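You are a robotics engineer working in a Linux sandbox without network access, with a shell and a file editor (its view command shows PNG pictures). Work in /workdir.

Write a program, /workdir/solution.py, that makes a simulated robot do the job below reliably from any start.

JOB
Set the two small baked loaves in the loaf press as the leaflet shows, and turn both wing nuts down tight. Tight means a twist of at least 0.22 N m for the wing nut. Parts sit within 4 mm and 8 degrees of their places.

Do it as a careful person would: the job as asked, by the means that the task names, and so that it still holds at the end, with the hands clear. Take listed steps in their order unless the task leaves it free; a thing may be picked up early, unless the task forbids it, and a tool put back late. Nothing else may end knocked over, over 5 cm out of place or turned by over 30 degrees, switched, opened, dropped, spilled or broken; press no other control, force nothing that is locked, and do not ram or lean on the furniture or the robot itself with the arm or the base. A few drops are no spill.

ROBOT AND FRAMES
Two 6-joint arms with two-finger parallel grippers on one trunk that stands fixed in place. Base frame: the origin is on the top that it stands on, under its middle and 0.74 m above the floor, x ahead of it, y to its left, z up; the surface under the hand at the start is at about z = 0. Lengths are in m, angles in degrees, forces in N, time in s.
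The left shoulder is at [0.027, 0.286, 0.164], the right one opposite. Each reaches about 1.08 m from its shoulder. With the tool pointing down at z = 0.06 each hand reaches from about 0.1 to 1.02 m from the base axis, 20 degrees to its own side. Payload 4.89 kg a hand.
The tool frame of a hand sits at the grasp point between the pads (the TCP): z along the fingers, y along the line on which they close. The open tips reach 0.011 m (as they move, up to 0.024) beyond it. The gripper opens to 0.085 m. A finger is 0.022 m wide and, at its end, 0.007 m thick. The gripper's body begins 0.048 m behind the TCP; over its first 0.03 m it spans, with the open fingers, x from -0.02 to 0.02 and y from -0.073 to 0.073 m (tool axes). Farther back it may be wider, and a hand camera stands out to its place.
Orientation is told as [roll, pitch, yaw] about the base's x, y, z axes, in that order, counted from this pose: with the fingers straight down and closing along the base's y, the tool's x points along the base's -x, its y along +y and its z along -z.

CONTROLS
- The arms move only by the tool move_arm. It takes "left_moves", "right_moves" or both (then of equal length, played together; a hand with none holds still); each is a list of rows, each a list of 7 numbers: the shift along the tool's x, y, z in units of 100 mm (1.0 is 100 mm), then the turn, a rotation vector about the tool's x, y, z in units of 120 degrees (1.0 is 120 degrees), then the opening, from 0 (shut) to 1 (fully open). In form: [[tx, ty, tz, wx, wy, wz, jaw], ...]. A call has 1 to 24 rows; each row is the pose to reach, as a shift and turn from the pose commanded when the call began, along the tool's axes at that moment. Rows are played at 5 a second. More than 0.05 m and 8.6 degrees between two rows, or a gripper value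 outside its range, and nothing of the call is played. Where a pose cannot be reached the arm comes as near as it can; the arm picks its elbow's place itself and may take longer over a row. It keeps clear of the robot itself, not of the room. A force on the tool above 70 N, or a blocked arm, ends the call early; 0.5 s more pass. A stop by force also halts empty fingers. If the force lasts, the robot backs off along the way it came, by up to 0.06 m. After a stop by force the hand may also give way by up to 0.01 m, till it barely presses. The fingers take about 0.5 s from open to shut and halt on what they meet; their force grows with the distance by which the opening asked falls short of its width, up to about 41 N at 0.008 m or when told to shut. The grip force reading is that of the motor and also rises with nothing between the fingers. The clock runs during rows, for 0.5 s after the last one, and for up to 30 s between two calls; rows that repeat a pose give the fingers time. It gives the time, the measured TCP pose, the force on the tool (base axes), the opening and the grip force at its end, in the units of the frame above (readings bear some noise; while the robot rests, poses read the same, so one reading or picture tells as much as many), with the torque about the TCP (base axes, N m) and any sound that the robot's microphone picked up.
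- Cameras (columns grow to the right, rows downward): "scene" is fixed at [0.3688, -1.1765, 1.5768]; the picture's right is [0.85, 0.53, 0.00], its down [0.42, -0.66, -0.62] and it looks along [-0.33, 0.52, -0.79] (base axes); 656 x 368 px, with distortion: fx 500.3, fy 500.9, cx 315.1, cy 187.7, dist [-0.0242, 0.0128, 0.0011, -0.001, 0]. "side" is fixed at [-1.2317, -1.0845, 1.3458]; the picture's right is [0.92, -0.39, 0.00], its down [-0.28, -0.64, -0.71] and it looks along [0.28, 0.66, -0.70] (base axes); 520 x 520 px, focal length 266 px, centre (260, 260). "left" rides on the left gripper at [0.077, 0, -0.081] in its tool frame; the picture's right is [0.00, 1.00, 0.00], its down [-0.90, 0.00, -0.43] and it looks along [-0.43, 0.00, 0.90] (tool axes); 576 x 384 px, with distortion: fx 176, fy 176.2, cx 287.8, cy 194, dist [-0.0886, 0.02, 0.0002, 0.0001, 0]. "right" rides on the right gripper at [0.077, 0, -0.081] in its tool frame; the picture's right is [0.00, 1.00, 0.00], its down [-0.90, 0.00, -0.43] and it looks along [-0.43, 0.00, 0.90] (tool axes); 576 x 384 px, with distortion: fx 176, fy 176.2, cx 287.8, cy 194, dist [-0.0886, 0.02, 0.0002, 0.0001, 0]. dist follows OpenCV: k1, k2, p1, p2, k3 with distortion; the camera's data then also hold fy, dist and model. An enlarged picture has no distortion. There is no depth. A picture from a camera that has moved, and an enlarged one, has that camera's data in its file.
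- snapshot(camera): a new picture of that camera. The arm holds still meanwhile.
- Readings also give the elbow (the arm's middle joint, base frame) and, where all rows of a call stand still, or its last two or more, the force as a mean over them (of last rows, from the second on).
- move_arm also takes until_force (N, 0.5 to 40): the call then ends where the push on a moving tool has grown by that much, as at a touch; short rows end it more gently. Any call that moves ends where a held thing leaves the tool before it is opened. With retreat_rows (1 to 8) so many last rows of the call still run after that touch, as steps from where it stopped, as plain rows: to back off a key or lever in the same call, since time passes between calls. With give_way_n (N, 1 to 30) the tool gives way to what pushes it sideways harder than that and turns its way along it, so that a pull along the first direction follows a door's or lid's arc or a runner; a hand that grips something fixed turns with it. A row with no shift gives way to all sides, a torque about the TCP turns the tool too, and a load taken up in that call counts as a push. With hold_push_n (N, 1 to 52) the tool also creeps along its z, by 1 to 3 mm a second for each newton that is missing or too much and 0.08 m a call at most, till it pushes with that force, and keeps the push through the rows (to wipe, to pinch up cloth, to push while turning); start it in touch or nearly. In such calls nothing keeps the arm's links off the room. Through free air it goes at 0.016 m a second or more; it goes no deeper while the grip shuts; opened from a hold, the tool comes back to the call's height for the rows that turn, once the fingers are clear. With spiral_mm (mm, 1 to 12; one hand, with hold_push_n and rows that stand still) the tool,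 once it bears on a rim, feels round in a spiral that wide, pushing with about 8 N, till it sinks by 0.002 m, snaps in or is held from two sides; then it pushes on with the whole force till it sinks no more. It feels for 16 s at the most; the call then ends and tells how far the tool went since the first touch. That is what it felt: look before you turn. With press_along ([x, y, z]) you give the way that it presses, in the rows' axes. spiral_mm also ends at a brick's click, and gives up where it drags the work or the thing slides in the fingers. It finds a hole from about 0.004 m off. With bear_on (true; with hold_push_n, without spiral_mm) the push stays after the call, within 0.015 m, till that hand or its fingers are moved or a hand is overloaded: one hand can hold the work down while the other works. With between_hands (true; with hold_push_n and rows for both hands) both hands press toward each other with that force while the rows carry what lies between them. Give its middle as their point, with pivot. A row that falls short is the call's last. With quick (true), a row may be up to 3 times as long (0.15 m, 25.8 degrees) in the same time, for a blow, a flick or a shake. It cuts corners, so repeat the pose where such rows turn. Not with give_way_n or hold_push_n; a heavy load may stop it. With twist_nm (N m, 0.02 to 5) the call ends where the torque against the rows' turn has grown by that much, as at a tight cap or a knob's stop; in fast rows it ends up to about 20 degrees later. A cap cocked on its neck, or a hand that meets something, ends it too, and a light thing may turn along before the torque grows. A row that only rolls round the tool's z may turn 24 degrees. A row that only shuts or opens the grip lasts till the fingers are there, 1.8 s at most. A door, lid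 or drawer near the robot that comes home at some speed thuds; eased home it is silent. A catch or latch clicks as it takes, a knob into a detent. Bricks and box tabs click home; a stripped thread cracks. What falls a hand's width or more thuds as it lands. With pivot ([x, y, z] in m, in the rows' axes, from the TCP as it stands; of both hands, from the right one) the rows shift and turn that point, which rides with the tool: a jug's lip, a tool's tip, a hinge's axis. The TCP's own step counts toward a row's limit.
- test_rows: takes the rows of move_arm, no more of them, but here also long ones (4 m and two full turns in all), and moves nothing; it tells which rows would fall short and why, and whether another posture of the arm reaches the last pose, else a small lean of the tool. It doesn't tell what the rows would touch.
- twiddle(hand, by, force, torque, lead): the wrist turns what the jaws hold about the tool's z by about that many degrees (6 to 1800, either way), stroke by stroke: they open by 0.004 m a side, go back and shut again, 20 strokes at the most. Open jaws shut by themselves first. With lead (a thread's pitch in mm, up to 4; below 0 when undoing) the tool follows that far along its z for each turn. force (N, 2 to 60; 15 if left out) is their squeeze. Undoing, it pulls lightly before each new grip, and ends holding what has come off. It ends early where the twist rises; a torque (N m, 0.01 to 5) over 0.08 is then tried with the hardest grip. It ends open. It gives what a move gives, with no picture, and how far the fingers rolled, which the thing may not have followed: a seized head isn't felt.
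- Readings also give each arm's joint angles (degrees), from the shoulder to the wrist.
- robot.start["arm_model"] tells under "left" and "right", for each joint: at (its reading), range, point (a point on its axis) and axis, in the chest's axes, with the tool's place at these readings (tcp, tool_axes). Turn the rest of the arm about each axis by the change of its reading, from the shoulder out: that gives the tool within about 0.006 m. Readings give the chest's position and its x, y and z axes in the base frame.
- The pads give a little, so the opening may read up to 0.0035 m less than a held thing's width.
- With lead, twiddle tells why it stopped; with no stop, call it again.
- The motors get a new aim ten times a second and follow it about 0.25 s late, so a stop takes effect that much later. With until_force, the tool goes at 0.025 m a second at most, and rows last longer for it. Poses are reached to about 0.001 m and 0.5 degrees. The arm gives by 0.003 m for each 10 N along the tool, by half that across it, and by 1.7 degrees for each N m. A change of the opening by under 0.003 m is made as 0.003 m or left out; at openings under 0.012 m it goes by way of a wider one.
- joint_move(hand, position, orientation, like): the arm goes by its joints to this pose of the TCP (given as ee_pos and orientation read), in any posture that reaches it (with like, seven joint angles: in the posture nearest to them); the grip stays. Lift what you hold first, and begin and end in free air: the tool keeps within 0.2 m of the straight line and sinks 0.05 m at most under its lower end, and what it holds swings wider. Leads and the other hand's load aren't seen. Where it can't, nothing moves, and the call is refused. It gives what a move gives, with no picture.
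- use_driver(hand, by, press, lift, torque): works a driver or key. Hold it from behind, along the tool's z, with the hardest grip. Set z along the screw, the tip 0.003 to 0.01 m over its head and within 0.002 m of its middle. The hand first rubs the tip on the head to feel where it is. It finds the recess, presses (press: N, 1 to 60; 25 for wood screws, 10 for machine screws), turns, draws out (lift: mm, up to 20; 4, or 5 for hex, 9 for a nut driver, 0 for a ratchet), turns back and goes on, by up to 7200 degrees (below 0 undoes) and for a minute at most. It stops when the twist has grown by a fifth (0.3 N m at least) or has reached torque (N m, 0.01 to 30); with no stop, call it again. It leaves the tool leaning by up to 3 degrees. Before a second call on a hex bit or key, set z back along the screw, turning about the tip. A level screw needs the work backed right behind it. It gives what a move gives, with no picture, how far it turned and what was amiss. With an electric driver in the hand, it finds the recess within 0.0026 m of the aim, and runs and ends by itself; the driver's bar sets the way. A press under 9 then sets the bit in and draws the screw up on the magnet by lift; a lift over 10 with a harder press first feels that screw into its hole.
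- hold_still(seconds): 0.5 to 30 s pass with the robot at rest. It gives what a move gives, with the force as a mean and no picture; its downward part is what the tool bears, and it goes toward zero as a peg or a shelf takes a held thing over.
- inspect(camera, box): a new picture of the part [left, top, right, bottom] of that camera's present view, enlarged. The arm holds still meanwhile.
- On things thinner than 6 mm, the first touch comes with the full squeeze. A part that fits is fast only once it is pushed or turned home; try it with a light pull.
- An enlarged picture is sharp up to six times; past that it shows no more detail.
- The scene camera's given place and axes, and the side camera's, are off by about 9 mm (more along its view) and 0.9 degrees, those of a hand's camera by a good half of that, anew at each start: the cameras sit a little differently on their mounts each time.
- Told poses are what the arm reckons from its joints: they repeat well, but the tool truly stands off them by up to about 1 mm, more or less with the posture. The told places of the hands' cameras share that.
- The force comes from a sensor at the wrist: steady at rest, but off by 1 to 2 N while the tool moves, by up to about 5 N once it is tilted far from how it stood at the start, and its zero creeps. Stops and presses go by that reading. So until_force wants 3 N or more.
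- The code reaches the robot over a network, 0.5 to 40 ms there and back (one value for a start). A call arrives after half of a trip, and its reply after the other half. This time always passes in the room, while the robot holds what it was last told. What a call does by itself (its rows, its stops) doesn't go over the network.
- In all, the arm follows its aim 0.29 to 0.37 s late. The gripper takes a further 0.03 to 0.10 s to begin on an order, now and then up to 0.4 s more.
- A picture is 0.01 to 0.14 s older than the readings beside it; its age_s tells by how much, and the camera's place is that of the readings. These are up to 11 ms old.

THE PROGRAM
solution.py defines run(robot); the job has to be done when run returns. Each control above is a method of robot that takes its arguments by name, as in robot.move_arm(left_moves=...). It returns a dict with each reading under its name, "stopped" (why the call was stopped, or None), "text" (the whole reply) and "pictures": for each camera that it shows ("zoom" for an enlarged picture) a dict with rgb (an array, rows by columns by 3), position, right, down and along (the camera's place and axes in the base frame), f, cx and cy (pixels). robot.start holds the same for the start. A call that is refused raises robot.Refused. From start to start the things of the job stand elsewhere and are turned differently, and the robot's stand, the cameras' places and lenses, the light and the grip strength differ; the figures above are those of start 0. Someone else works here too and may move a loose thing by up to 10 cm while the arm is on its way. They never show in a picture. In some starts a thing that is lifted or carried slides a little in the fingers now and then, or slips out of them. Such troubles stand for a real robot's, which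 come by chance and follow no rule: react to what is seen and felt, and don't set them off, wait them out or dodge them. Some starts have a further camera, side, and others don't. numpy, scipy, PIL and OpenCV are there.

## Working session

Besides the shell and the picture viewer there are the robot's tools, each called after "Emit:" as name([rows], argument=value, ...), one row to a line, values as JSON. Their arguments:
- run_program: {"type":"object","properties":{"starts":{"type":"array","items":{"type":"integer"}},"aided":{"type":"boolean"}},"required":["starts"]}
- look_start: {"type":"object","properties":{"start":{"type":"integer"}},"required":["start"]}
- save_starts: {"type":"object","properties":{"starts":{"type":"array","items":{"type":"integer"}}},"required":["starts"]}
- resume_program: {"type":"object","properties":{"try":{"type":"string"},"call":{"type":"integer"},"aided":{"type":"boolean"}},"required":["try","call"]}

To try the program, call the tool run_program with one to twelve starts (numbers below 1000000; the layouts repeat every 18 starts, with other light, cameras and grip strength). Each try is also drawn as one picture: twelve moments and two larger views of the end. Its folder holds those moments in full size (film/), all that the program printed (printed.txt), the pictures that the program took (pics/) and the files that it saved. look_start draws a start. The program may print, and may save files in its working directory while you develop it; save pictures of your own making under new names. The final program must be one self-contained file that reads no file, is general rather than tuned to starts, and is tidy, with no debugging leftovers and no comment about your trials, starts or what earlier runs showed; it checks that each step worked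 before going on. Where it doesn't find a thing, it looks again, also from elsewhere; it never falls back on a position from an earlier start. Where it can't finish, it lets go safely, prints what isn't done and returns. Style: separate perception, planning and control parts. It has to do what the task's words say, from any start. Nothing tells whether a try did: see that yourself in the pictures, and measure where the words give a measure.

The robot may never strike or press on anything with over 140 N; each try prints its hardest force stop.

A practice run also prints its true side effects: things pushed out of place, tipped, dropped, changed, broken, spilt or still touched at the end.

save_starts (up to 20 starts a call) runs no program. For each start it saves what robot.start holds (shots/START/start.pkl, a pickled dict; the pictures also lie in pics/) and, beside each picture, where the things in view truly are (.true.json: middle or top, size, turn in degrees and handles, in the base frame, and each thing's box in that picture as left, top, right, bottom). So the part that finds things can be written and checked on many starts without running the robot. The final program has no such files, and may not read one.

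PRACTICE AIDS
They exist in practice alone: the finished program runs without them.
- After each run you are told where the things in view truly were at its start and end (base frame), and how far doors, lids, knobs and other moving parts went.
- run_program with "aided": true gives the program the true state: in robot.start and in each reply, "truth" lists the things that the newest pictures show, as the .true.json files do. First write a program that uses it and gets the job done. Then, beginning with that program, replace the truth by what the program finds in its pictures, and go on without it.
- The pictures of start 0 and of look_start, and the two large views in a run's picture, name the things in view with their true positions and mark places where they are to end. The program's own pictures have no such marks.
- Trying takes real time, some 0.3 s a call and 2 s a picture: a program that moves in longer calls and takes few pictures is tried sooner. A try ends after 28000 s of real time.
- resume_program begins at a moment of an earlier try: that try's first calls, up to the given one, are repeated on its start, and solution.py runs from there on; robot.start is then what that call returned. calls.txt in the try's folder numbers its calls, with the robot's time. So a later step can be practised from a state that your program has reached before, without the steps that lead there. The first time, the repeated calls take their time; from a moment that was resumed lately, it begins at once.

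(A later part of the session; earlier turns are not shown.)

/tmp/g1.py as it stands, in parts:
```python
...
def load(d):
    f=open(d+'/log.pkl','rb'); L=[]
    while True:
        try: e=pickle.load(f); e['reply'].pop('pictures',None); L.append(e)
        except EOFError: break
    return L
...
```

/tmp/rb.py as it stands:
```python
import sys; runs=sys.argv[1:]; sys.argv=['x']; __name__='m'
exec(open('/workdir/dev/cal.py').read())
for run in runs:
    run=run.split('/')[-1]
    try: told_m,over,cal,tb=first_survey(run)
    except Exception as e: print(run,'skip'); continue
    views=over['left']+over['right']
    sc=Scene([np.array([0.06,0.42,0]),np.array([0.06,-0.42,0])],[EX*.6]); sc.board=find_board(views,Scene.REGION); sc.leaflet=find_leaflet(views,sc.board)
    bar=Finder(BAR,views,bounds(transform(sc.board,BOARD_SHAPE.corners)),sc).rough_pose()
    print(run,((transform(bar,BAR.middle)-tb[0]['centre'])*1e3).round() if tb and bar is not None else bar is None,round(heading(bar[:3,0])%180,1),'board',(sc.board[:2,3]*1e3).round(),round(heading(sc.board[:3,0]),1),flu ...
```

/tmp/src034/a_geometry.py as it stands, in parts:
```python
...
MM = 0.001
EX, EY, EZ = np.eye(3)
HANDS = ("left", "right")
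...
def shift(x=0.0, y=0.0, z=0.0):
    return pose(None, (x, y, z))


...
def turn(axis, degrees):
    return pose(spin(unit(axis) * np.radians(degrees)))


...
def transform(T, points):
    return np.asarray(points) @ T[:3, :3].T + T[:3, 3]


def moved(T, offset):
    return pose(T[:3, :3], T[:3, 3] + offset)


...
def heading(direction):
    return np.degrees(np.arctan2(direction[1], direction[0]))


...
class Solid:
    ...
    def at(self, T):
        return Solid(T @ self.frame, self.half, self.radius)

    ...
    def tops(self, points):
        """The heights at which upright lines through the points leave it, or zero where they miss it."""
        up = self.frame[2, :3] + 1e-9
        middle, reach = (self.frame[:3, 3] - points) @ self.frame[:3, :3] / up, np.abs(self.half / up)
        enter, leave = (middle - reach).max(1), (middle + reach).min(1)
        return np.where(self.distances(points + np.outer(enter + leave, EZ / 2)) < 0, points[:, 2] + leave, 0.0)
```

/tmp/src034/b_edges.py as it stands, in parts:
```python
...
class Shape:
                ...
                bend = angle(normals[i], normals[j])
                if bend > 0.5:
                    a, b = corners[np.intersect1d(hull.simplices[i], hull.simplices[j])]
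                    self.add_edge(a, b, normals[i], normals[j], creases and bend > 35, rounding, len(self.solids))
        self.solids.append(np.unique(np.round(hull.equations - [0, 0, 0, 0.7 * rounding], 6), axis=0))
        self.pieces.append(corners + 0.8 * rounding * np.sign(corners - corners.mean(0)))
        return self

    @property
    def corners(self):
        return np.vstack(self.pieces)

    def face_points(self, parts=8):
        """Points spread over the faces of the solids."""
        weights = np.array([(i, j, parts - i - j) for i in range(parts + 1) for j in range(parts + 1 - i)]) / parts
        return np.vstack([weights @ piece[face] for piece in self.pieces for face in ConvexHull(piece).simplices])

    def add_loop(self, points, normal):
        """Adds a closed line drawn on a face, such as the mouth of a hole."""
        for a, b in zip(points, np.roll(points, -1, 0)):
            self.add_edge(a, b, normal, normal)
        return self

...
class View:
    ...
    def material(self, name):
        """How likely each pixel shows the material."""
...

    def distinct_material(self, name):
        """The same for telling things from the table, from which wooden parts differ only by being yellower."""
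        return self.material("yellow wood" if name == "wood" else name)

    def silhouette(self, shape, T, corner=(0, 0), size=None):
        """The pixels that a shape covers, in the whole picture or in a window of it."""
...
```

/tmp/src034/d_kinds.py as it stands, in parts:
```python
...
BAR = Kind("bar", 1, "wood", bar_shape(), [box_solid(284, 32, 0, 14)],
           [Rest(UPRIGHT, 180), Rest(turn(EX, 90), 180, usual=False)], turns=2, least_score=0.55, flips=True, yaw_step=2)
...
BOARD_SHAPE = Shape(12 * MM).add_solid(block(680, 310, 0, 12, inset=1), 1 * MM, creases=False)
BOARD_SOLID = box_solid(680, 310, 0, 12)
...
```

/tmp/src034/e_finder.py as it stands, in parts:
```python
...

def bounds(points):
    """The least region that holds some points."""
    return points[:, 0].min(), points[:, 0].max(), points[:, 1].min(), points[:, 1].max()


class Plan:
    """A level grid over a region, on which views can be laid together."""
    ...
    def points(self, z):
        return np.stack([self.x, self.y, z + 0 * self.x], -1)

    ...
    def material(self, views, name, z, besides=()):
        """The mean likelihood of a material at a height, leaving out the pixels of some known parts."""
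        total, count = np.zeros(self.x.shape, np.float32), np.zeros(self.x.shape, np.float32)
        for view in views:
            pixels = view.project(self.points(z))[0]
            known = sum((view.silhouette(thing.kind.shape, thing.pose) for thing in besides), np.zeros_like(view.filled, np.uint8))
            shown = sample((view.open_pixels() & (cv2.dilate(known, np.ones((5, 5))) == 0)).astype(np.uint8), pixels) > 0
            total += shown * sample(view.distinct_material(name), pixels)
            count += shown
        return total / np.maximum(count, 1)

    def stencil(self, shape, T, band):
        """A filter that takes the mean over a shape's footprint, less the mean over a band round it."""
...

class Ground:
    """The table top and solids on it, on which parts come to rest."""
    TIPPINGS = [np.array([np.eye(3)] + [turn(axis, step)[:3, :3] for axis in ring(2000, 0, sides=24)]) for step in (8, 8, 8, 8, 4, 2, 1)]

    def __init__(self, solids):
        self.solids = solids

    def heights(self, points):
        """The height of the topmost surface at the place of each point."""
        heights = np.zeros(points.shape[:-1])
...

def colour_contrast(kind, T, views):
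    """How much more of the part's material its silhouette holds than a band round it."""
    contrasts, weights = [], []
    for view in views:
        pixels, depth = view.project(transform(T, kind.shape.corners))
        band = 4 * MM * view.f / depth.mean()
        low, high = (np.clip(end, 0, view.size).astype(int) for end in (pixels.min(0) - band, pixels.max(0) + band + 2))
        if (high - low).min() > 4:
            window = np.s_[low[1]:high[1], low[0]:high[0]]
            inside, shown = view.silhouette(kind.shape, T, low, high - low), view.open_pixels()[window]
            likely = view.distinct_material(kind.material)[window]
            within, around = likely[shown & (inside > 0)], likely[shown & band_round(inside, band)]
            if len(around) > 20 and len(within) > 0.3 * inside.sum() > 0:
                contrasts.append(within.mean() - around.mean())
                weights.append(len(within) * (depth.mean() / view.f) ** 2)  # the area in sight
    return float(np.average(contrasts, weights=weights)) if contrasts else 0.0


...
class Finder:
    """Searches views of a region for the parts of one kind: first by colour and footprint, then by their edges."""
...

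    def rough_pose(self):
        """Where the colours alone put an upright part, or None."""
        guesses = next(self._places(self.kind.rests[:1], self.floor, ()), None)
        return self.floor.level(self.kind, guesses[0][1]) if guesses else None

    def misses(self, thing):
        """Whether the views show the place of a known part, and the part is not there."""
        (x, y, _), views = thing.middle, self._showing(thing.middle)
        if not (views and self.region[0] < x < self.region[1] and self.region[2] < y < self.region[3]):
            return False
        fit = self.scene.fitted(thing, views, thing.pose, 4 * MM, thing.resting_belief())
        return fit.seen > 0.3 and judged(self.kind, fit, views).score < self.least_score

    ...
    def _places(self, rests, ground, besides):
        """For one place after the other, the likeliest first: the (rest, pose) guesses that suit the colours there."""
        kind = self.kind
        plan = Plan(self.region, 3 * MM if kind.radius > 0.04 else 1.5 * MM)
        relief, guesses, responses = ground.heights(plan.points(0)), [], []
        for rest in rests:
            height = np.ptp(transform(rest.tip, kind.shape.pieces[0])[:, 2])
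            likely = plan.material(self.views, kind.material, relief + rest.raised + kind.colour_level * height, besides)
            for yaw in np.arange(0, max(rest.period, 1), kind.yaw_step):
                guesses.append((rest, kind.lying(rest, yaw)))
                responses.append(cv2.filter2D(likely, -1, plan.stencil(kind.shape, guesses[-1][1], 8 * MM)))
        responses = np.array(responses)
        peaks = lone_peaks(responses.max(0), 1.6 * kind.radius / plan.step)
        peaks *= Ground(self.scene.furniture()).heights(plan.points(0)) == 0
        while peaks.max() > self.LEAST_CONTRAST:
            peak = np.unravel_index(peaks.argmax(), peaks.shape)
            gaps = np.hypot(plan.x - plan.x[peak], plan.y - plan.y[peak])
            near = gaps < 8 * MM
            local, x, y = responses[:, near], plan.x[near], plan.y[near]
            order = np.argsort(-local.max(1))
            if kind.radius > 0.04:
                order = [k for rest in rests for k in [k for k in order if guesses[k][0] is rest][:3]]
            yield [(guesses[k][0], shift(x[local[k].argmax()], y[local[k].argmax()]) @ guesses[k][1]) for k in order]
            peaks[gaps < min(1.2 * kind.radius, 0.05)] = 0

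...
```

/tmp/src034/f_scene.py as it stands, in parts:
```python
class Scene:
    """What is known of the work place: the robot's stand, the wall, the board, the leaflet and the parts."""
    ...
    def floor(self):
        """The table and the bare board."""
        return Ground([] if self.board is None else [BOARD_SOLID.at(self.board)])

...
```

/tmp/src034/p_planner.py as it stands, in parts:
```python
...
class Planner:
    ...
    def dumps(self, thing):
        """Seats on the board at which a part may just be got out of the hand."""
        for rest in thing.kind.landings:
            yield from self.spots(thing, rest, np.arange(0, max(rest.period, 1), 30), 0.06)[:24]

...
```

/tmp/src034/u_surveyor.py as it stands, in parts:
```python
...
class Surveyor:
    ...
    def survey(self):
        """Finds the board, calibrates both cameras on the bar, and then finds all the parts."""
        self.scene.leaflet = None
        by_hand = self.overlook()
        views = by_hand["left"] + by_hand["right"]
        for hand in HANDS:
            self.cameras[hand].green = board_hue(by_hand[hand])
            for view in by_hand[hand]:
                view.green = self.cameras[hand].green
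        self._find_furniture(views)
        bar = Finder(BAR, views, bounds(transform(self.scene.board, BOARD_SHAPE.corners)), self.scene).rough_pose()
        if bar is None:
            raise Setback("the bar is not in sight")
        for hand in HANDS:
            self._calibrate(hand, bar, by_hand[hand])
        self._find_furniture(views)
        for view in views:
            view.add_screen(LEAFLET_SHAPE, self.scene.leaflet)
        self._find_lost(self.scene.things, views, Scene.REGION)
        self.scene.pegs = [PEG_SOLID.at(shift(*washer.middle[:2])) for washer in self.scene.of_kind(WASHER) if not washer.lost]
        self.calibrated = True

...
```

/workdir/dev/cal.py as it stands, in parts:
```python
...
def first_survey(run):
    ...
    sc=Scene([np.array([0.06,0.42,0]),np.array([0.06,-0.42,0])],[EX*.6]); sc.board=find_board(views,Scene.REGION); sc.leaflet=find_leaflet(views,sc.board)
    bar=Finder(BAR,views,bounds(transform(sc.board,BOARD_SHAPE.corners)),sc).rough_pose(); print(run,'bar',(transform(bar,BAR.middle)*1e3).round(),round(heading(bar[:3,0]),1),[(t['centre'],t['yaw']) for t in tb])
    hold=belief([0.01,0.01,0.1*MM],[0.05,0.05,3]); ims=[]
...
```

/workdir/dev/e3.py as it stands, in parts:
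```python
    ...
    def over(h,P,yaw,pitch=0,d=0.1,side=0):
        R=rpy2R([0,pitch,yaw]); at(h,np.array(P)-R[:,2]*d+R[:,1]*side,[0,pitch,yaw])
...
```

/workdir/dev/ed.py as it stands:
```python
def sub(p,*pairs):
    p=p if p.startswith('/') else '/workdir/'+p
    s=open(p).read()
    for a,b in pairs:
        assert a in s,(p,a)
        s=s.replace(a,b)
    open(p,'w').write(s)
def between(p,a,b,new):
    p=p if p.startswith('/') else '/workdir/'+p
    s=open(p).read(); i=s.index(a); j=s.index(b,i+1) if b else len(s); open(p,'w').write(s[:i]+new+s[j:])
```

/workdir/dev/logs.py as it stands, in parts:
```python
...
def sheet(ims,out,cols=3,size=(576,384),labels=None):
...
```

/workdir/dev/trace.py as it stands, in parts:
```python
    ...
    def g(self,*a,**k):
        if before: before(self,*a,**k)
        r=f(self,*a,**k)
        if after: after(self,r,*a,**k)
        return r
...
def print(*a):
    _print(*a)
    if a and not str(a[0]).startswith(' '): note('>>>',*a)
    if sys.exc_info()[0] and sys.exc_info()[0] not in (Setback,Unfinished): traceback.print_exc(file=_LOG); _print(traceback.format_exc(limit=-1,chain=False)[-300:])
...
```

View /tmp/s.png

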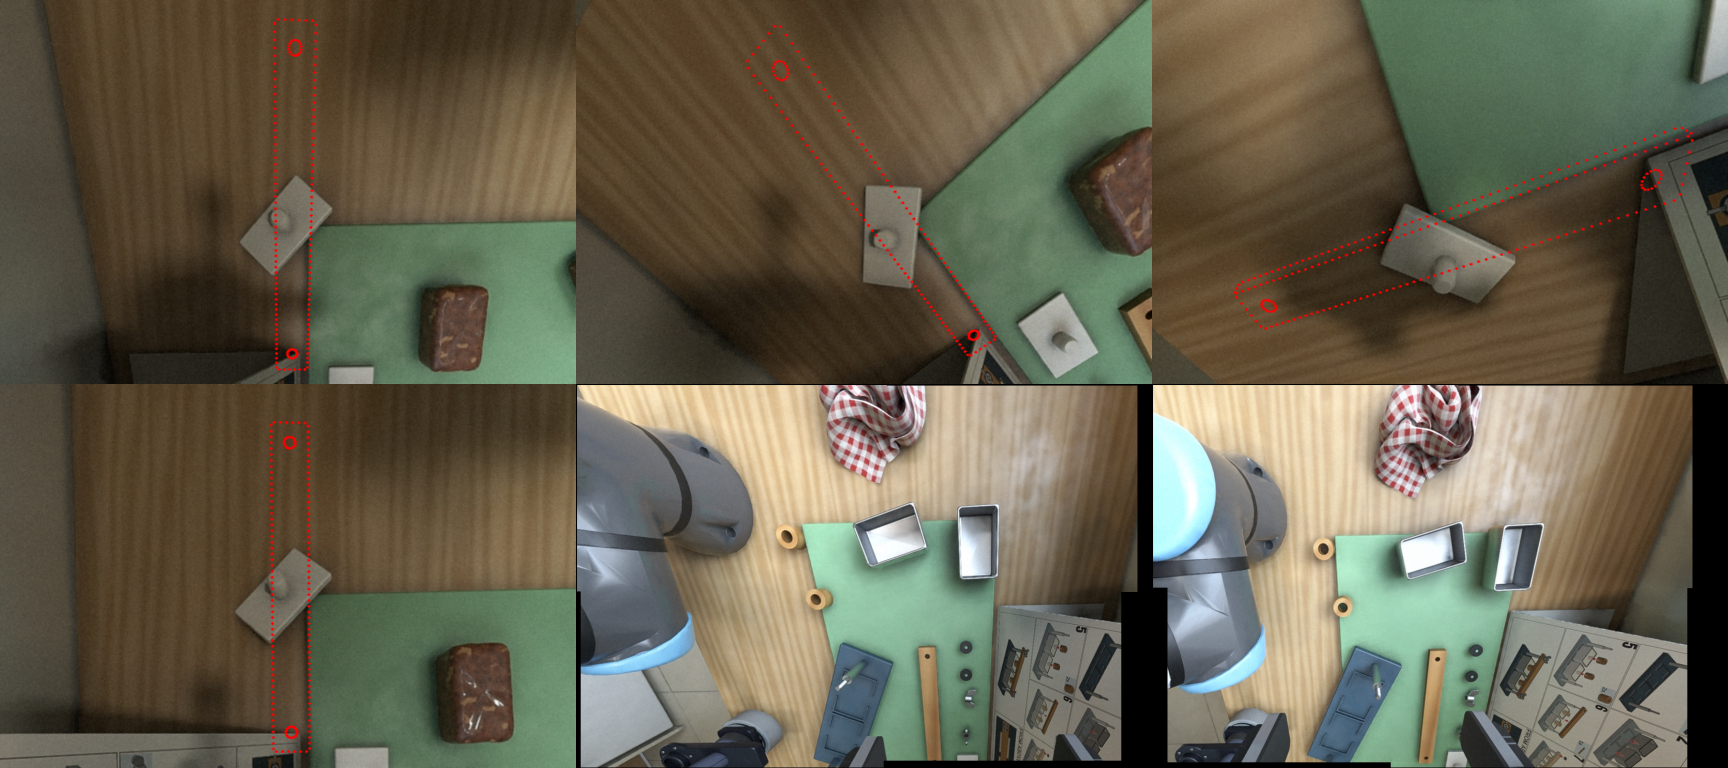

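```bash
cd /workdir && cat > /tmp/e.py <<'E'
exec(open('/workdir/dev/ed.py').read())
sub('src/b_edges.py',
('''
    def distinct_material(self, name):
        """The same for telling things from the table, from which wooden parts differ only by being yellower."""
        return self.material("yellow wood" if name == "wood" else name)
''',''))
sub('src/d_kinds.py',
('''    @property
    def landings(self):''','''    @property
    def tint(self):
        """The material that tells it from the table, from which wooden parts differ only by being yellower."""
        return "yellow wood" if self.material == "wood" else self.material

    @property
    def landings(self):'''))
sub('src/e_finder.py',
('view.distinct_material(name)','view.material(name)'),
('view.distinct_material(kind.material)','view.material(kind.tint)'),
('plan.material(self.views, kind.material,','plan.material(self.views, kind.tint,'),
('''def bounds(points):
    """The least region that holds some points."""
    return points[:, 0].min(), points[:, 0].max(), points[:, 1].min(), points[:, 1].max()


''',''),
('''class Ground:
''','''def find_bar(views, board, region):
    """Roughly the pose of the bar, by the streak of wood that it makes on the board; or None."""
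    plan, height = Plan(region, 3 * MM), 2 * BOARD_SOLID.half[2]
    wood = plan.material(views, "wood", height + 0.01) * (BOARD_SOLID.at(board).tops(plan.points(0)) > 0)
    guesses = [shift(z=height) @ turn(EZ, yaw) for yaw in np.arange(0, 180, BAR.yaw_step)]
    responses = np.array([cv2.filter2D(wood, -1, plan.stencil(BAR.shape, T, 8 * MM)) for T in guesses])
    best, *peak = np.unravel_index(responses.argmax(), responses.shape)
    return moved(guesses[best], plan.points(0)[tuple(peak)]) if responses.max() > 0.3 else None


class Ground:
'''))
between('src/e_finder.py','    def rough_pose(self):','    def misses(self','')
sub('src/u_surveyor.py',('Finder(BAR, views, bounds(transform(self.scene.board, BOARD_SHAPE.corners)), self.scene).rough_pose()','find_bar(views, self.scene.board, Scene.REGION)'))
for f in ('dev/cal.py','/tmp/rb.py'): sub(f,("Finder(BAR,views,bounds(transform(sc.board,BOARD_SHAPE.corners)),sc).rough_pose()","find_bar(views,sc.board,Scene.REGION)"))
sub('/tmp/rb.py',("    print(run,","""    plan=Plan(Scene.REGION,3*MM); on=BOARD_SOLID.at(sc.board).tops(plan.points(0))>0; wood=plan.material(views,'wood',.022)*on
    R=np.max([cv2.filter2D(wood,-1,plan.stencil(BAR.shape,turn(EZ,y),8*MM)) for y in range(0,180,2)],0); far=(abs(plan.x-bar[0,3])>.04)|(abs(plan.y-bar[1,3])>.25)
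    pl=[g[0][1][:2,3] for g in itertools.islice(Finder(BAR,views,Scene.REGION,sc)._places(BAR.rests[:1],sc.floor(),()),8)]
    print(f'{R.max():.2f} {R[far].max():.2f} rank',[i for i,p in enumerate(pl) if np.linalg.norm(p-bar[:2,3])<.02],'contrast',[round(colour_contrast(BAR,bar,over[h]),2) for h in HANDS],end=' ')
    print(run,"""),(",'board',(sc.board[:2,3]*1e3).round(),round(heading(sc.board[:3,0]),1)",""))
E
python3 /tmp/e.py; grep -n "def tops" -A12 src/c_shapes.py src/a_geometry.py; (python3 /tmp/rb.py runs/034_* runs/033_* > /tmp/rb1.txt 2>&1 &) ; python3 /tmp/rb.py runs/032_* runs/030* runs/029*; sleep 20; cat /tmp/rb1.txt
```

```text
src/a_geometry.py:143:    def tops(self, points):
src/a_geometry.py-144-        """The heights at which upright lines through the points leave it, or zero where they miss it."""
src/a_geometry.py-145-        up = self.frame[2, :3] + 1e-9
src/a_geometry.py-146-        middle, reach = (self.frame[:3, 3] - points) @ self.frame[:3, :3] / up, np.abs(self.half / up)
src/a_geometry.py-147-        enter, leave = (middle - reach).max(1), (middle + reach).min(1)
src/a_geometry.py-148-        return np.where(self.distances(points + np.outer(enter + leave, EZ / 2)) < 0, points[:, 2] + leave, 0.0)
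Traceback (most recent call last):
  File "/tmp/rb.py", line 9, in <module>
    bar=find_bar(views,sc.board,Scene.REGION)
  File "/workdir/src/e_finder.py", line 95, in find_bar
    wood = plan.material(views, "wood", height + 0.01) * (BOARD_SOLID.at(board).tops(plan.points(0)) > 0)
                                                          ~~~~~~~~~~~~~~~~~~~~~~~~~~^^^^^^^^^^^^^^^^
  File "/workdir/src/a_geometry.py", line 148, in tops
    return np.where(self.distances(points + np.outer(enter + leave, EZ / 2)) < 0, points[:, 2] + leave, 0.0)
                                   ~~~~~~~^~~~~~~~~~~~~~~~~~~~~~~~~~~~~~~~~
ValueError: operands could not be broadcast together with shapes (347,197,3) (1041,3) Traceback (most recent call last):
  File "/tmp/rb.py", line 9, in <module>
    bar=find_bar(views,sc.board,Scene.REGION)
  File "/workdir/src/e_finder.py", line 95, in find_bar
    wood = plan.material(views, "wood", height + 0.01) * (BOARD_SOLID.at(board).tops(plan.points(0)) > 0)
                                                          ~~~~~~~~~~~~~~~~~~~~~~~~~~^^^^^^^^^^^^^^^^
  File "/workdir/src/a_geometry.py", line 148, in tops
    return np.where(self.distances(points + np.outer(enter + leave, EZ / 2)) < 0, points[:, 2] + leave, 0.0)
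                                   ~~~~~~~^~~~~~~~~~~~~~~~~~~~~~~~~~~~~~~~~
ValueError: operands could not be broadcast together with shapes (347,197,3) (1041,3) 
```

```bash
cd /workdir && cat > /tmp/e.py <<'E'
exec(open('/workdir/dev/ed.py').read())
sub('src/e_finder.py',("(BOARD_SOLID.at(board).tops(plan.points(0)) > 0)","(Ground([BOARD_SOLID.at(board)]).heights(plan.points(0)) > 0)"))
s=open('/workdir/src/e_finder.py').read()
i=s.index('def find_bar('); j=s.index('class Ground:'); fb=s[i:j]; s=s[:i]+s[j:]; k=s.index('def colour_contrast'); s=s[:k]+fb+s[k:]
open('/workdir/src/e_finder.py','w').write(s)
sub('/tmp/rb.py',("BOARD_SOLID.at(sc.board).tops(plan.points(0))>0","sc.floor().heights(plan.points(0))>0"))
E
python3 /tmp/e.py; (python3 /tmp/rb.py runs/034_* runs/033_* > /tmp/rb1.txt 2>&1 &) ; python3 /tmp/rb.py runs/032_* runs/030* runs/029*; sleep 10; cat /tmp/rb1.txt
```

```text
0.59 0.24 rank [0] contrast [0.88, 0.3] 032_start108 [ 7. -2.  0.] 90.0
0.63 0.09 rank [0] contrast [0.58, 0.56] 032_start109 [4. 7. 0.] 90.0
0.59 0.18 rank [0] contrast [0.65, 0.44] 032_start111 [1. 1. 0.] 88.0
0.67 0.14 rank [1] contrast [0.72, 0.38] 032_start116 [ 1. -1.  0.] 90.0
0.68 0.21 rank [0] contrast [1.0, 0.27] 032_start120 [-2. -8.  0.] 90.0
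0.83 0.19 rank [0] contrast [1.11, 0.4] 032_start121 [-2.  4.  0.] 90.0
0.70 0.22 rank [0] contrast [0.69, 0.64] 032_start123 [-5. -8.  0.] 90.0
0.50 0.22 rank [0] contrast [1.18, 0.02] 032_start124 [7. 1. 0.] 90.0
0.77 0.14 rank [0] contrast [1.01, 0.43] 032_start91 [4. 4. 0.] 90.0
0.76 0.35 rank [0] contrast [1.09, 0.38] 030_start100 [-2.  1.  0.] 90.0
0.72 0.17 rank [0] contrast [0.91, 0.66] 030_start101 [-3.  2.  0.] 90.0
0.54 0.17 rank [0] contrast [0.73, 0.19] 030_start90 [-2.  7.  0.] 88.0
0.76 0.18 rank [0] contrast [1.01, 0.42] 030_start91 [4. 4. 0.] 90.0
0.77 0.16 rank [0] contrast [0.87, 0.56] 030_start92 [ 0. -7.  0.] 90.0
0.63 0.13 rank [0] contrast [0.91, 0.34] 030_start93 [-2. 10.  0.] 90.0
0.75 0.17 rank [0] contrast [0.96, 0.64] 030_start94 [-2.  0.  0.] 90.0
0.62 0.09 rank [0] contrast [0.5, 0.66] 030_start95 [9. 2. 0.] 92.0
0.66 0.15 rank [0] contrast [0.95, 0.36] 030_start96 [-2.  4.  0.] 90.0
0.78 0.21 rank [0] contrast [1.02, 0.58] 030_start97 [ 2. -3.  0.] 90.0
0.51 0.22 rank [0] contrast [0.64, 0.34] 030_start98 [1. 2. 0.] 92.0
0.86 0.35 rank [0] contrast [0.99, 0.88] 030_start99 [-2.  4.  0.] 90.0
0.50 0.15 rank [0] contrast [0.52, 0.35] 029_start76 [-5. -3.  0.] 90.0
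0.69 0.13 rank [0] contrast [1.13, 0.12] 029_start77 [3. 5. 0.] 90.0
0.78 0.28 rank [0] contrast [0.93, 0.74] 029_start79 [2. 3. 0.] 90.0
0.70 0.24 rank [0] contrast [0.73, 0.57] 029_start87 [ 1. -2.  0.] 88.0
0.72 0.23 rank [0] contrast [1.08, 0.27] 029_start88 [-2.  1.  0.] 90.0
0.77 0.15 rank [0] contrast [0.88, 0.53] 029_start89 [-2. -4.  0.] 92.0
0.76 0.16 rank [0] contrast [0.89, 0.69] 034_start138 [1. 1. 0.] 90.0
0.61 0.29 rank [0] contrast [0.82, 0.42] 034_start139 [ 1. -5.  0.] 92.0
0.81 0.19 rank [0] contrast [1.06, 0.58] 034_start140 [0. 0. 0.] 90.0
0.48 0.20 rank [0] contrast [0.62, 0.07] 034_start141 [-5. 10.  0.] 88.0
0.48 0.23 rank [0] contrast [0.89, -0.03] 034_start142 [10. 10.  0.] 92.0
0.60 0.15 rank [0] contrast [0.98, 0.21] 034_start143 [1. 5. 0.] 90.0
0.62 0.12 rank [0] contrast [0.66, 0.39] 034_start144 [1. 7. 0.] 92.0
0.67 0.14 rank [0] contrast [0.68, 0.4] 034_start145 [1. 7. 0.] 88.0
0.61 0.25 rank [0] contrast [0.85, 0.17] 034_start146 [3. 2. 0.] 90.0
0.68 0.26 rank [0] contrast [0.75, 0.35] 034_start147 [ 1. -2.  0.] 90.0
0.76 0.19 rank [0] contrast [0.91, 0.65] 034_start148 [ 1. -3.  0.] 90.0
0.72 0.15 rank [0] contrast [0.89, 0.41] 034_start149 [ 0. 11.  0.] 90.0
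0.77 0.33 rank [0] contrast [0.8, 0.63] 033_start126 [-2. -2.  0.] 90.0
0.74 0.30 rank [0] contrast [1.06, 0.43] 033_start127 [ 1. -2.  0.] 90.0
0.70 0.17 rank [1] contrast [0.82, 0.7] 033_start128 [0. 2. 0.] 90.0
0.64 0.13 rank [0] contrast [0.71, 0.39] 033_start129 [-2.  1.  0.] 90.0
0.79 0.20 rank [0] contrast [0.97, 0.7] 033_start130 [-5. -3.  0.] 90.0
0.76 0.15 rank [0] contrast [0.75, 0.64] 033_start131 [0. 2. 0.] 92.0
0.68 0.12 rank [0] contrast [0.96, 0.35] 033_start132 [1. 1. 0.] 90.0
0.74 0.25 rank [0] contrast [0.8, 0.67] 033_start133 [-1.  3.  0.] 90.0
0.64 0.46 rank [0] contrast [0.8, 0.41] 033_start134 [1. 8. 0.] 92.0
0.74 0.15 rank [0] contrast [0.92, 0.44] 033_start135 [-5.  7.  0.] 90.0
0.48 0.14 rank [0] contrast [0.46, 0.23] 033_start136 [-2.  7.  0.] 88.0
0.71 0.20 rank [0] contrast [0.71, 0.69] 033_start137 [-3.  2.  0.] 92.0
```

```bash
cd /workdir && cat > /tmp/v.py <<'E'
import sys; sys.argv=['x']; __name__='m'
exec(open('/workdir/dev/cal.py').read())
ims=[]
for run in ('034_start142','033_start136','033_start134'):
    told_m,over,cal,tb=first_survey(run)
    for v in over['left'][:1]+over['right']:
        ims.append(v.rgb)
    views=over['left']+over['right']; plan=Plan(Scene.REGION,2*MM)
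    m=np.dstack([plan.material(views,n,.022) for n in ('wood','green','blue')]); ims.append((255*m.transpose(1,0,2)[::-1,::-1].clip(0,1)).astype(np.uint8).copy())
sheet(ims,'/tmp/s.png',cols=4,size=(480,320))
E
python3 /tmp/v.py
```

```text
(no output)
```

View /tmp/s.png

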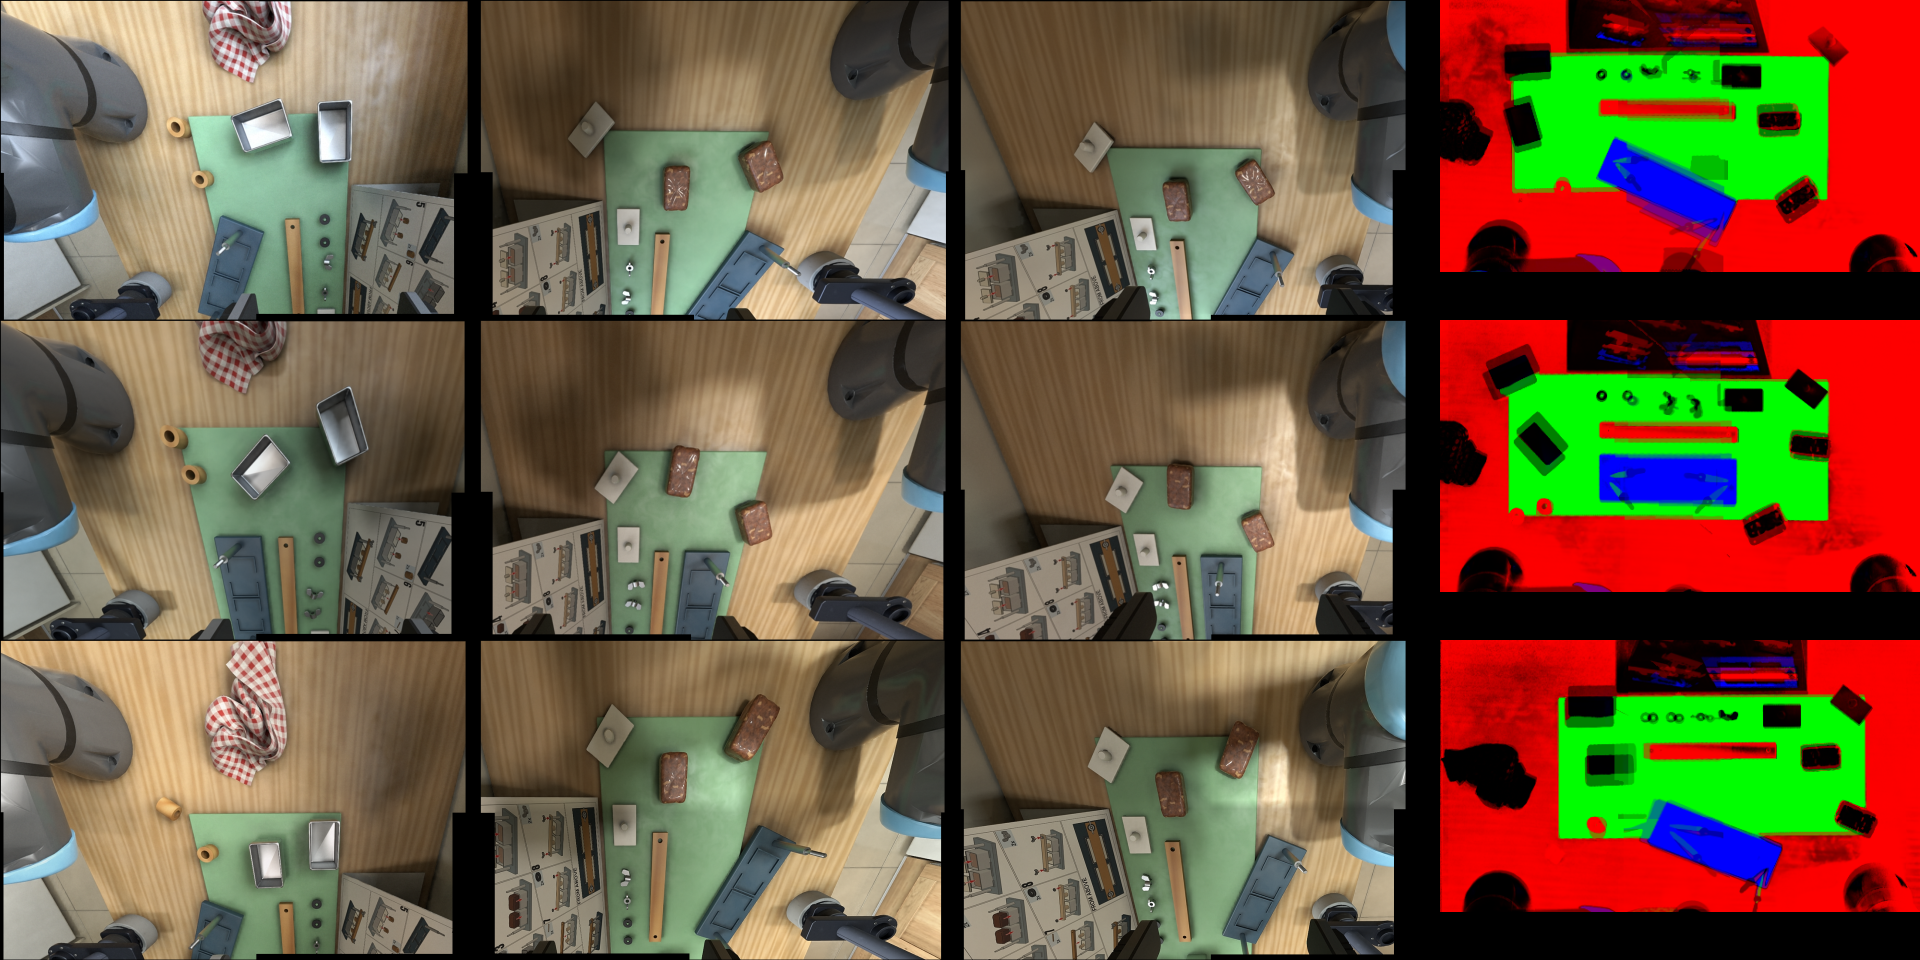

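```bash
cd /workdir && cat > /tmp/e.py <<'E'
exec(open('/workdir/dev/ed.py').read())
sub('src/e_finder.py',('''    wood = plan.material(views, "wood", height + 0.01) * (Ground([BOARD_SOLID.at(board)]).heights(plan.points(0)) > 0)
''','''    on_board = ndimage.binary_erosion(Ground([BOARD_SOLID.at(board)]).heights(plan.points(0)), iterations=6)
    wood = on_board * sum(plan.material(views, name, height + 0.01) for name in ("wood", "crust"))
'''))
sub('/tmp/rb.py',("on=sc.floor().heights(plan.points(0))>0; wood=plan.material(views,'wood',.022)*on","on=ndimage.binary_erosion(sc.floor().heights(plan.points(0)),iterations=6); wood=(plan.material(views,'wood',.022)+plan.material(views,'crust',.022))*on"))
E
python3 /tmp/e.py; (python3 /tmp/rb.py runs/034_* runs/033_* > /tmp/rb1.txt 2>&1 &) ; python3 /tmp/rb.py runs/032_* runs/030* runs/029* > /tmp/rb2.txt; sleep 5; cat /tmp/rb1.txt /tmp/rb2.txt | awk '{print $1-$2, $0}' | sort -n | head -5;  cat /tmp/rb1.txt /tmp/rb2.txt | wc -l
cat > dev/acc.py <<'E'
"""acc.py RUNS: how far the parts end from their nominal places on the base"""
import sys,glob,pickle,numpy as np
np.set_printoptions(precision=1,suppress=True,linewidth=200)
rows={}
for d in sys.argv[1:]:
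    f=open(d+'/log.pkl','rb'); T=[]
    while True:
        try: e=pickle.load(f)
        except Exception: break
        if e['reply'].get('pictures') and e['reply'].get('truth'): T.append(e['reply']['truth'])
    if 'both wing nuts are tight' not in open(d+'/printed.txt').read(): continue
    last={}
    for L in T:
        b=[t for t in L if t['name']=='press base']
        if not b: continue
        b=b[0]; a=np.radians(b['yaw']); a=a if np.sin(a)>0 else a+np.pi; R=np.array([[np.cos(a),np.sin(a)],[-np.sin(a),np.cos(a)]])
        for t in L:
            p=R@(np.array(t['centre'][:2])-b['centre'][:2])*1e3; k=t['name'].split()[-1]
            if k in('mould','loaf','plate','spacer') and abs(p[1])<10 and abs(abs(p[0])-52)<10: last[k,np.sign(p[0])]=np.r_[p-[52*np.sign(p[0]),0],(t['yaw']-b['yaw']+90)%180-90 if k!='spacer' else 0]
    for (k,s),v in last.items(): rows.setdefault(k,[]).append((np.hypot(*v[:2]),v,d[-12:],s))
for k,r in rows.items():
    V=np.array([x[1] for x in r]); print(k,len(r),'mean',V.mean(0),'sd',V.std(0),'max yaw',abs(V[:,2]).max(),'worst',[(round(float(x[0]),1),x[2],x[1][:2].round(1).tolist()) for x in sorted(r,key=lambda x:-x[0])[:5]])
E
python3 dev/acc.py runs/034_* runs/033_* runs/030_* runs/029_*; cat src/l_grips.py
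```

```text
0.31 0.54 0.23 rank [0] contrast [0.51, 0.33] 030_start90 [-5.  7.  0.] 88.0
0.38 0.53 0.15 rank [0] contrast [0.46, 0.23] 033_start136 [-2.  7.  0.] 88.0
0.38 0.53 0.15 rank [0] contrast [0.52, 0.1] 034_start142 [ 4. 10.  0.] 88.0
0.4 0.62 0.22 rank [0] contrast [0.55, 0.56] 034_start143 [ -2. -10.   0.] 90.0
0.41 0.56 0.15 rank [0] contrast [1.18, 0.02] 032_start124 [7. 1. 0.] 90.0
51
mould 78 mean [-0.2 -0.3  0. ] sd [0.6 0.7 0.4] max yaw 1.0 worst [(2.1, '034_start148', [-0.7, -2.0]), (1.8, '033_start127', [0.4, -1.7]), (1.5, '/029_start76', [0.8, 1.3]), (1.5, '034_start140', [0.8, -1.3]), (1.5, '/029_start88', [0.8, -1.3])]
loaf 78 mean [-0.2 -0.7  0.2] sd [1.3 1.5 1.4] max yaw 5.0 worst [(3.6, '033_start128', [-3.0, -2.0]), (3.6, '/030_start99', [-3.0, 2.0]), (3.6, '033_start135', [-3.0, -2.0]), (3.4, '034_start138', [3.2, 1.2]), (3.4, '034_start140', [0.0, -3.4])]
plate 78 mean [-0.7 -0.7  0. ] sd [0.9 0.8 0.5] max yaw 1.0 worst [(3.2, '/030_start99', [-3.0, -1.0]), (3.0, '034_start148', [-0.5, -3.0]), (2.8, '/030_start97', [-2.0, -2.0]), (2.8, '034_start141', [-2.0, -2.0]), (2.5, '033_start126', [-2.2, -1.2])]
spacer 78 mean [-0.8 -1.   0. ] sd [1.2 1.  0. ] max yaw 0.0 worst [(3.8, '034_start148', [0.7, -3.8]), (3.6, '034_start141', [-3.0, -2.0]), (3.4, '034_start140', [1.0, -3.2]), (3.4, '/029_start88', [0.0, -3.4]), (3.2, '/030_start99', [-3.0, -1.0])]


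# ======================================================================================
# Planning: how each part is held, and where it belongs
# ======================================================================================

def finger_reach(gap):
    """How far the finger tips stand beyond the TCP at an opening."""
    return np.sqrt(0.0575 ** 2 - (gap / 2 - 0.0057) ** 2) - 0.033


@dataclass
class Grip:
    tool: np.ndarray  # the pose of the tool in the part's frame
    width: float      # the opening while it holds the part
    cost: float = 0.0
    give: float = 0.0     # how far a soft part is then squeezed
    fallen: float = None  # for a grip whose finger tips graze the floor: the tilt of the part that it suits
    least_squeeze: float = -np.inf  # the grip force without which it does not bear the part

    def opening(self, spare):
        """The opening at which the fingers clear the part by so much."""
        return min(self.width + self.give + spare, FULL_OPENING)

    @property
    def awkwardness(self):
        return self.cost + angle(self.tool[:3, 2], -EZ) / 20

    @property
    def lowest(self):
        """The height of the shut finger tips' lowest corner in the part's frame."""
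        reach = finger_reach(self.width)
        return transform(self.tool, [(x, y * self.width, reach) for x in (-11 * MM, 11 * MM) for y in (-0.5, 0.5)])[:, 2].min()


def grips(width, height, inset, leans, across=(90,), along=0, aside=0, cost=0.0, give=0):
    """Grips whose finger tips reach an inset past a point of the part, with the camera on either side.

    The jaws close at the angles `across` to the part's length, and the tool leans about that line.
    """
    tips = shift(z=inset * MM - finger_reach(width * MM))
    return [Grip(shift(along * MM, aside * MM, height * MM) @ turn(EZ, way - 90) @ turn(EY, lean) @ DOWN @ turn(EZ, side) @ tips,
                 width * MM, cost + 0.3 * (side > 0 and lean > 0), give * MM)
            for way in across for lean in leans for side in (0, 180)]


def grazing_grips(tilt, height, lean, cost):
    """Tip-to-tip grips of a fallen wing nut, which reach down to the floor because a wing's tip lies on it.

    The nut is widest at the given height over the floor; that place comes near the fingers' lowest corners.
    """
    tip = turn(EX, tilt)
    corner = transform(tip, 16.8 * MM * EZ) - MM * np.array([0, max(11 - lean / 2.4, 4.5), height])
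    level = shift(*corner) @ turn(EX, lean) @ shift(y=11 * MM) @ turn(EX, -lean)
    return [Grip(inverse(tip) @ level @ grip.tool, grip.width, grip.cost, fallen=tilt) for grip in grips(42, 0, 0, [lean], (0,), cost=cost)]


def endwise_grips(tilt):
    """Rough grips of a fallen wing nut across its wings, for getting it out of a narrow place."""
    tip = turn(EX, tilt)
    points = transform(tip, NUT.skin)
    middle = shift(0, (points[:, 1].min() + points[:, 1].max()) / 2, points[:, 2].min())
    return [replace(grip, tool=inverse(tip) @ middle @ grip.tool, fallen=tilt) for grip in grips(17, 2.5, 0, [0, 25], cost=8.0)]


GRIPS = {
    "base": [replace(grip, least_squeeze=28) for grip in grips(66, 20, 1.7, [0])],
    "mould": (grips(57.5, 43, 10, [0, 15, 30]) + grips(57.5, 43, 10, [0, 15, 30], along=20, cost=0.6)
              + grips(57.5, 36, 8, [45, 55], along=27, cost=3.0)                      # standing on its end
              + grips(57.5, 18, 8, [125, 135], along=27, cost=3.0)                    # upside down
              + grips(2.5, 38, 0, [45], across=(0,), along=44.5, aside=10, cost=3.0)  # on its side: by an end wall
              + grips(2.5, 38, 0, [45], across=(0,), along=-44.5, aside=10, cost=3.0)),
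    "loaf": (grips(73, 33, 8, [0, 30, 36, 42, 50], across=(0,), give=9) + grips(41, 33, 8, [0, 15, 30], cost=4.0, give=7)
             + grips(41, 30, 8, [45], along=25, cost=4.0, give=7)),                   # standing on its end
    "plate": (grips(16, 22, 8, [0, 20, 35]) + grips(16, 22, 8, [0, 20, 35], across=(0, 30, 60, 120, 150), cost=0.3)
              + grips(83, 4, 0, [80, 90, 100], across=(0,), cost=4.0)                 # on its knob: by its edges
              + grips(49, 4, 5, [95, 105, 115, 165], along=18, cost=3.0)),
    "spacer": (grips(32, 20, 8, [0, 15, 30, 45, 60, 75, 90])
               + [replace(grip, tool=shift(z=15 * MM) @ turn(EX, 90) @ grip.tool) for grip in grips(30, 0, 6, [0], cost=3.0)]),
    "bar": (grips(32, 8, 5, [0], along=-20)[:1] + grips(32, 8, 5, [0, 15, 30], cost=1.0)
            + grips(32, 8, 5, [0], along=45, cost=2.0) + grips(32, 8, 5, [0], along=-45, cost=2.0)),
    "washer": grips(24, 2, 4.5, [0]) + grips(24, 2, 1.7, [0], cost=1.0) + grips(24, 2, 3.5, [15], cost=1.0),
    "wing nut": (grips(42, 16.8, 10.8, [0], across=(0,)) + grips(42, 16.8, 8, [20, 35], across=(0,))
                 + grazing_grips(90, 8.5, 0, 0.0) + grazing_grips(90, 8.5, 12, 3.0)
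                 + grazing_grips(124, 4.2, 20, 0.0) + grazing_grips(124, 4.2, 34, 1.5) + endwise_grips(90) + endwise_grips(124)),
}
POST_GRIPS = grips(15, 88, 12, [0, 25, -25, -45], along=STUD_X)
SCREWING_GRIP = GRIPS["wing nut"][0]           # by the tips of the wings
FORK_GRIP = grips(21, 16.8, 6.7, [0])[0]       # loosely astride the wings, which then bear on the fingers' edges


@dataclass(eq=False)
class Seat:
    """The place of a part on the part that carries it. Heights count up from that place."""
    kind: Kind
    host: Thing
    offset: np.ndarray
    entry: float                    # the height at which the part first meets its guide
    release: float = 0.0            # the height at which it is let go
    finger_floor: float = -np.inf   # the height below which the finger tips find no room
    firm: bool = True               # whether it may be pressed into place
    hidden: bool = False            # whether the held part hides it from the hand's camera
    any_turn: bool = False          # whether the part's turn about its own z is of no matter
    ways: np.ndarray = None         # its allowed poses there, if not the upright ones
    thing: Thing = None             # the part that has been put there

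    @property
    def pose(self):
        return self.offset if self.host is None else self.host.pose @ self.offset

    @property
    def variants(self):
        """All the poses, in the seat's frame, in which the part is rightly placed."""
        if self.ways is not None:
            return self.ways
        if self.any_turn and not self.kind.is_round:
            return np.array([turn(EZ, yaw) for yaw in range(0, 360, 15)])
        return self.kind.symmetries

    def holds(self, T):
        """Whether a part with this pose sits in the seat."""
        return any(distance(T, right) < 3 * MM and turn_between(T, right) < 10 for right in self.pose @ self.variants)

    def book(self, thing):
        self.thing, thing.placed = thing, True

    def release_height(self, grip):
        return max(self.release, self.finger_floor - grip.lowest)

    def tool(self, variant, grip, height):
        """The pose of a tool that holds the part at a height over the seat."""
        return self.pose @ shift(z=height) @ variant @ grip.tool


def mould_seat(base, side):
    return Seat(MOULD, base, shift(side * SEAT_X * MM, 0, SEAT_Z * MM), entry=4 * MM, hidden=True)


def loaf_seat(mould):
    return Seat(LOAF, mould, shift(z=4 * MM), entry=50 * MM, finger_floor=52 * MM, firm=False)


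def plate_seat(mould):
    return Seat(PLATE, mould, shift(z=44 * MM), entry=10 * MM, release=1.5 * MM, firm=False)


def spacer_seat(plate):
    return Seat(SPACER, plate, shift(z=8 * MM), entry=21 * MM, release=2.5 * MM, firm=False, any_turn=True)


def bar_seat(base):
    return Seat(BAR, base, shift(z=SHOULDER_Z * MM), entry=(STUD_TOP_Z - SHOULDER_Z) * MM)


def washer_seat(base, side):
    return Seat(WASHER, base, shift(side * STUD_X * MM, 0, 114 * MM), entry=(STUD_TOP_Z - 114) * MM, finger_floor=1.5 * MM, any_turn=True)


def nut_seat(base, side):
    """Where a wing nut rests on the first thread of a stud, before it is turned."""
    return Seat(NUT, base, shift(side * STUD_X * MM, 0, 125 * MM), entry=(STUD_TOP_Z - 125) * MM, release=1.5 * MM, any_turn=True)
```

```bash
cd /workdir && ls start0/pics shots/0 shots/0/pics; python3 -c "
import json
d=json.load(open('shots/0/pics/000_left.true.json')); print(json.dumps(d)[:1500])
from PIL import Image
a=Image.open('start0/pics/000_scene.png'); b=Image.open('start0/pics/000_left.png'); print(a.size,b.size)
W=Image.new('RGB',(1400,1500)); W.paste(a.crop((300,60,656,368)).resize((890,770),Image.LANCZOS),(0,0)); W.paste(b.resize((1080,720),Image.LANCZOS),(0,775)); W.save('/tmp/s.png')"
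```

```text
shots/0:
pics
start.pkl

shots/0/pics:
000_left.json
000_left.png
000_left.true.json
000_right.json
000_right.png
000_right.true.json
000_scene.json
000_scene.png
000_scene.true.json
000_side.json
000_side.png
000_side.true.json

start0/pics:
000_left.json
000_left.png
000_right.json
000_right.png
000_scene.json
000_scene.png
000_side.json
000_side.png
{"time_s": 0.0, "things": [{"name": "press base", "centre": [0.202, 0.012, 0.078], "size": [0.29, 0.1, 0.137], "yaw": -99.0, "tilt": 10, "foot_top_z": [-0.002, 0.158]}, {"name": "press bar", "centre": [0.397, 0.045, 0.019], "size": [0.284, 0.032, 0.014], "yaw": -90.0, "tilt": 0, "foot_top_z": [0.012, 0.026], "box": [142, 61, 297, 87]}, {"name": "press mould", "centre": [0.463, 0.392, 0.038], "size": [0.092, 0.058, 0.054], "yaw": -85.0, "tilt": 14, "foot_top_z": [0.0, 0.076], "box": [370, 92, 435, 132]}, {"name": "small baked loaf", "centre": [0.38, -0.195, 0.032], "size": [0.082, 0.048, 0.04], "yaw": -87.0, "tilt": 0, "foot_top_z": [0.012, 0.052], "box": [43, 42, 122, 83]}, {"name": "pressing plate", "centre": [0.461, -0.141, 0.027], "size": [0.083, 0.049, 0.029], "yaw": -105.0, "tilt": 0, "foot_top_z": [0.012, 0.041], "box": [115, 94, 160, 131]}, {"name": "wooden spacer", "centre": [0.215, 0.211, 0.027], "size": [0.032, 0.032, 0.03], "yaw": 89.0, "tilt": 0, "foot_top_z": [0.012, 0.042]}, {"name": "black washer", "centre": [0.47, 0.185, 0.022], "size": [0.024, 0.024, 0.004], "yaw": -90.0, "tilt": 0, "foot_top_z": [0.02, 0.024], "box": [289, 106, 300, 120]}, {"name": "press mould", "centre": [0.401, 0.278, 0.039], "size": [0.092, 0.058, 0.054], "yaw": 160.0, "tilt": 0, "foot_top_z": [0.012, 0.066], "box": [320, 31, 383, 106]}, {"name": "small baked loaf", "centre": [0.272, -0.256, 0.032], "size": [0.082, 0.048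, 0.04], "yaw": 41.0, "tilt": 0, "foot_top_z": [0.012, 0.052], "box"
(656, 368) (576, 384)
```

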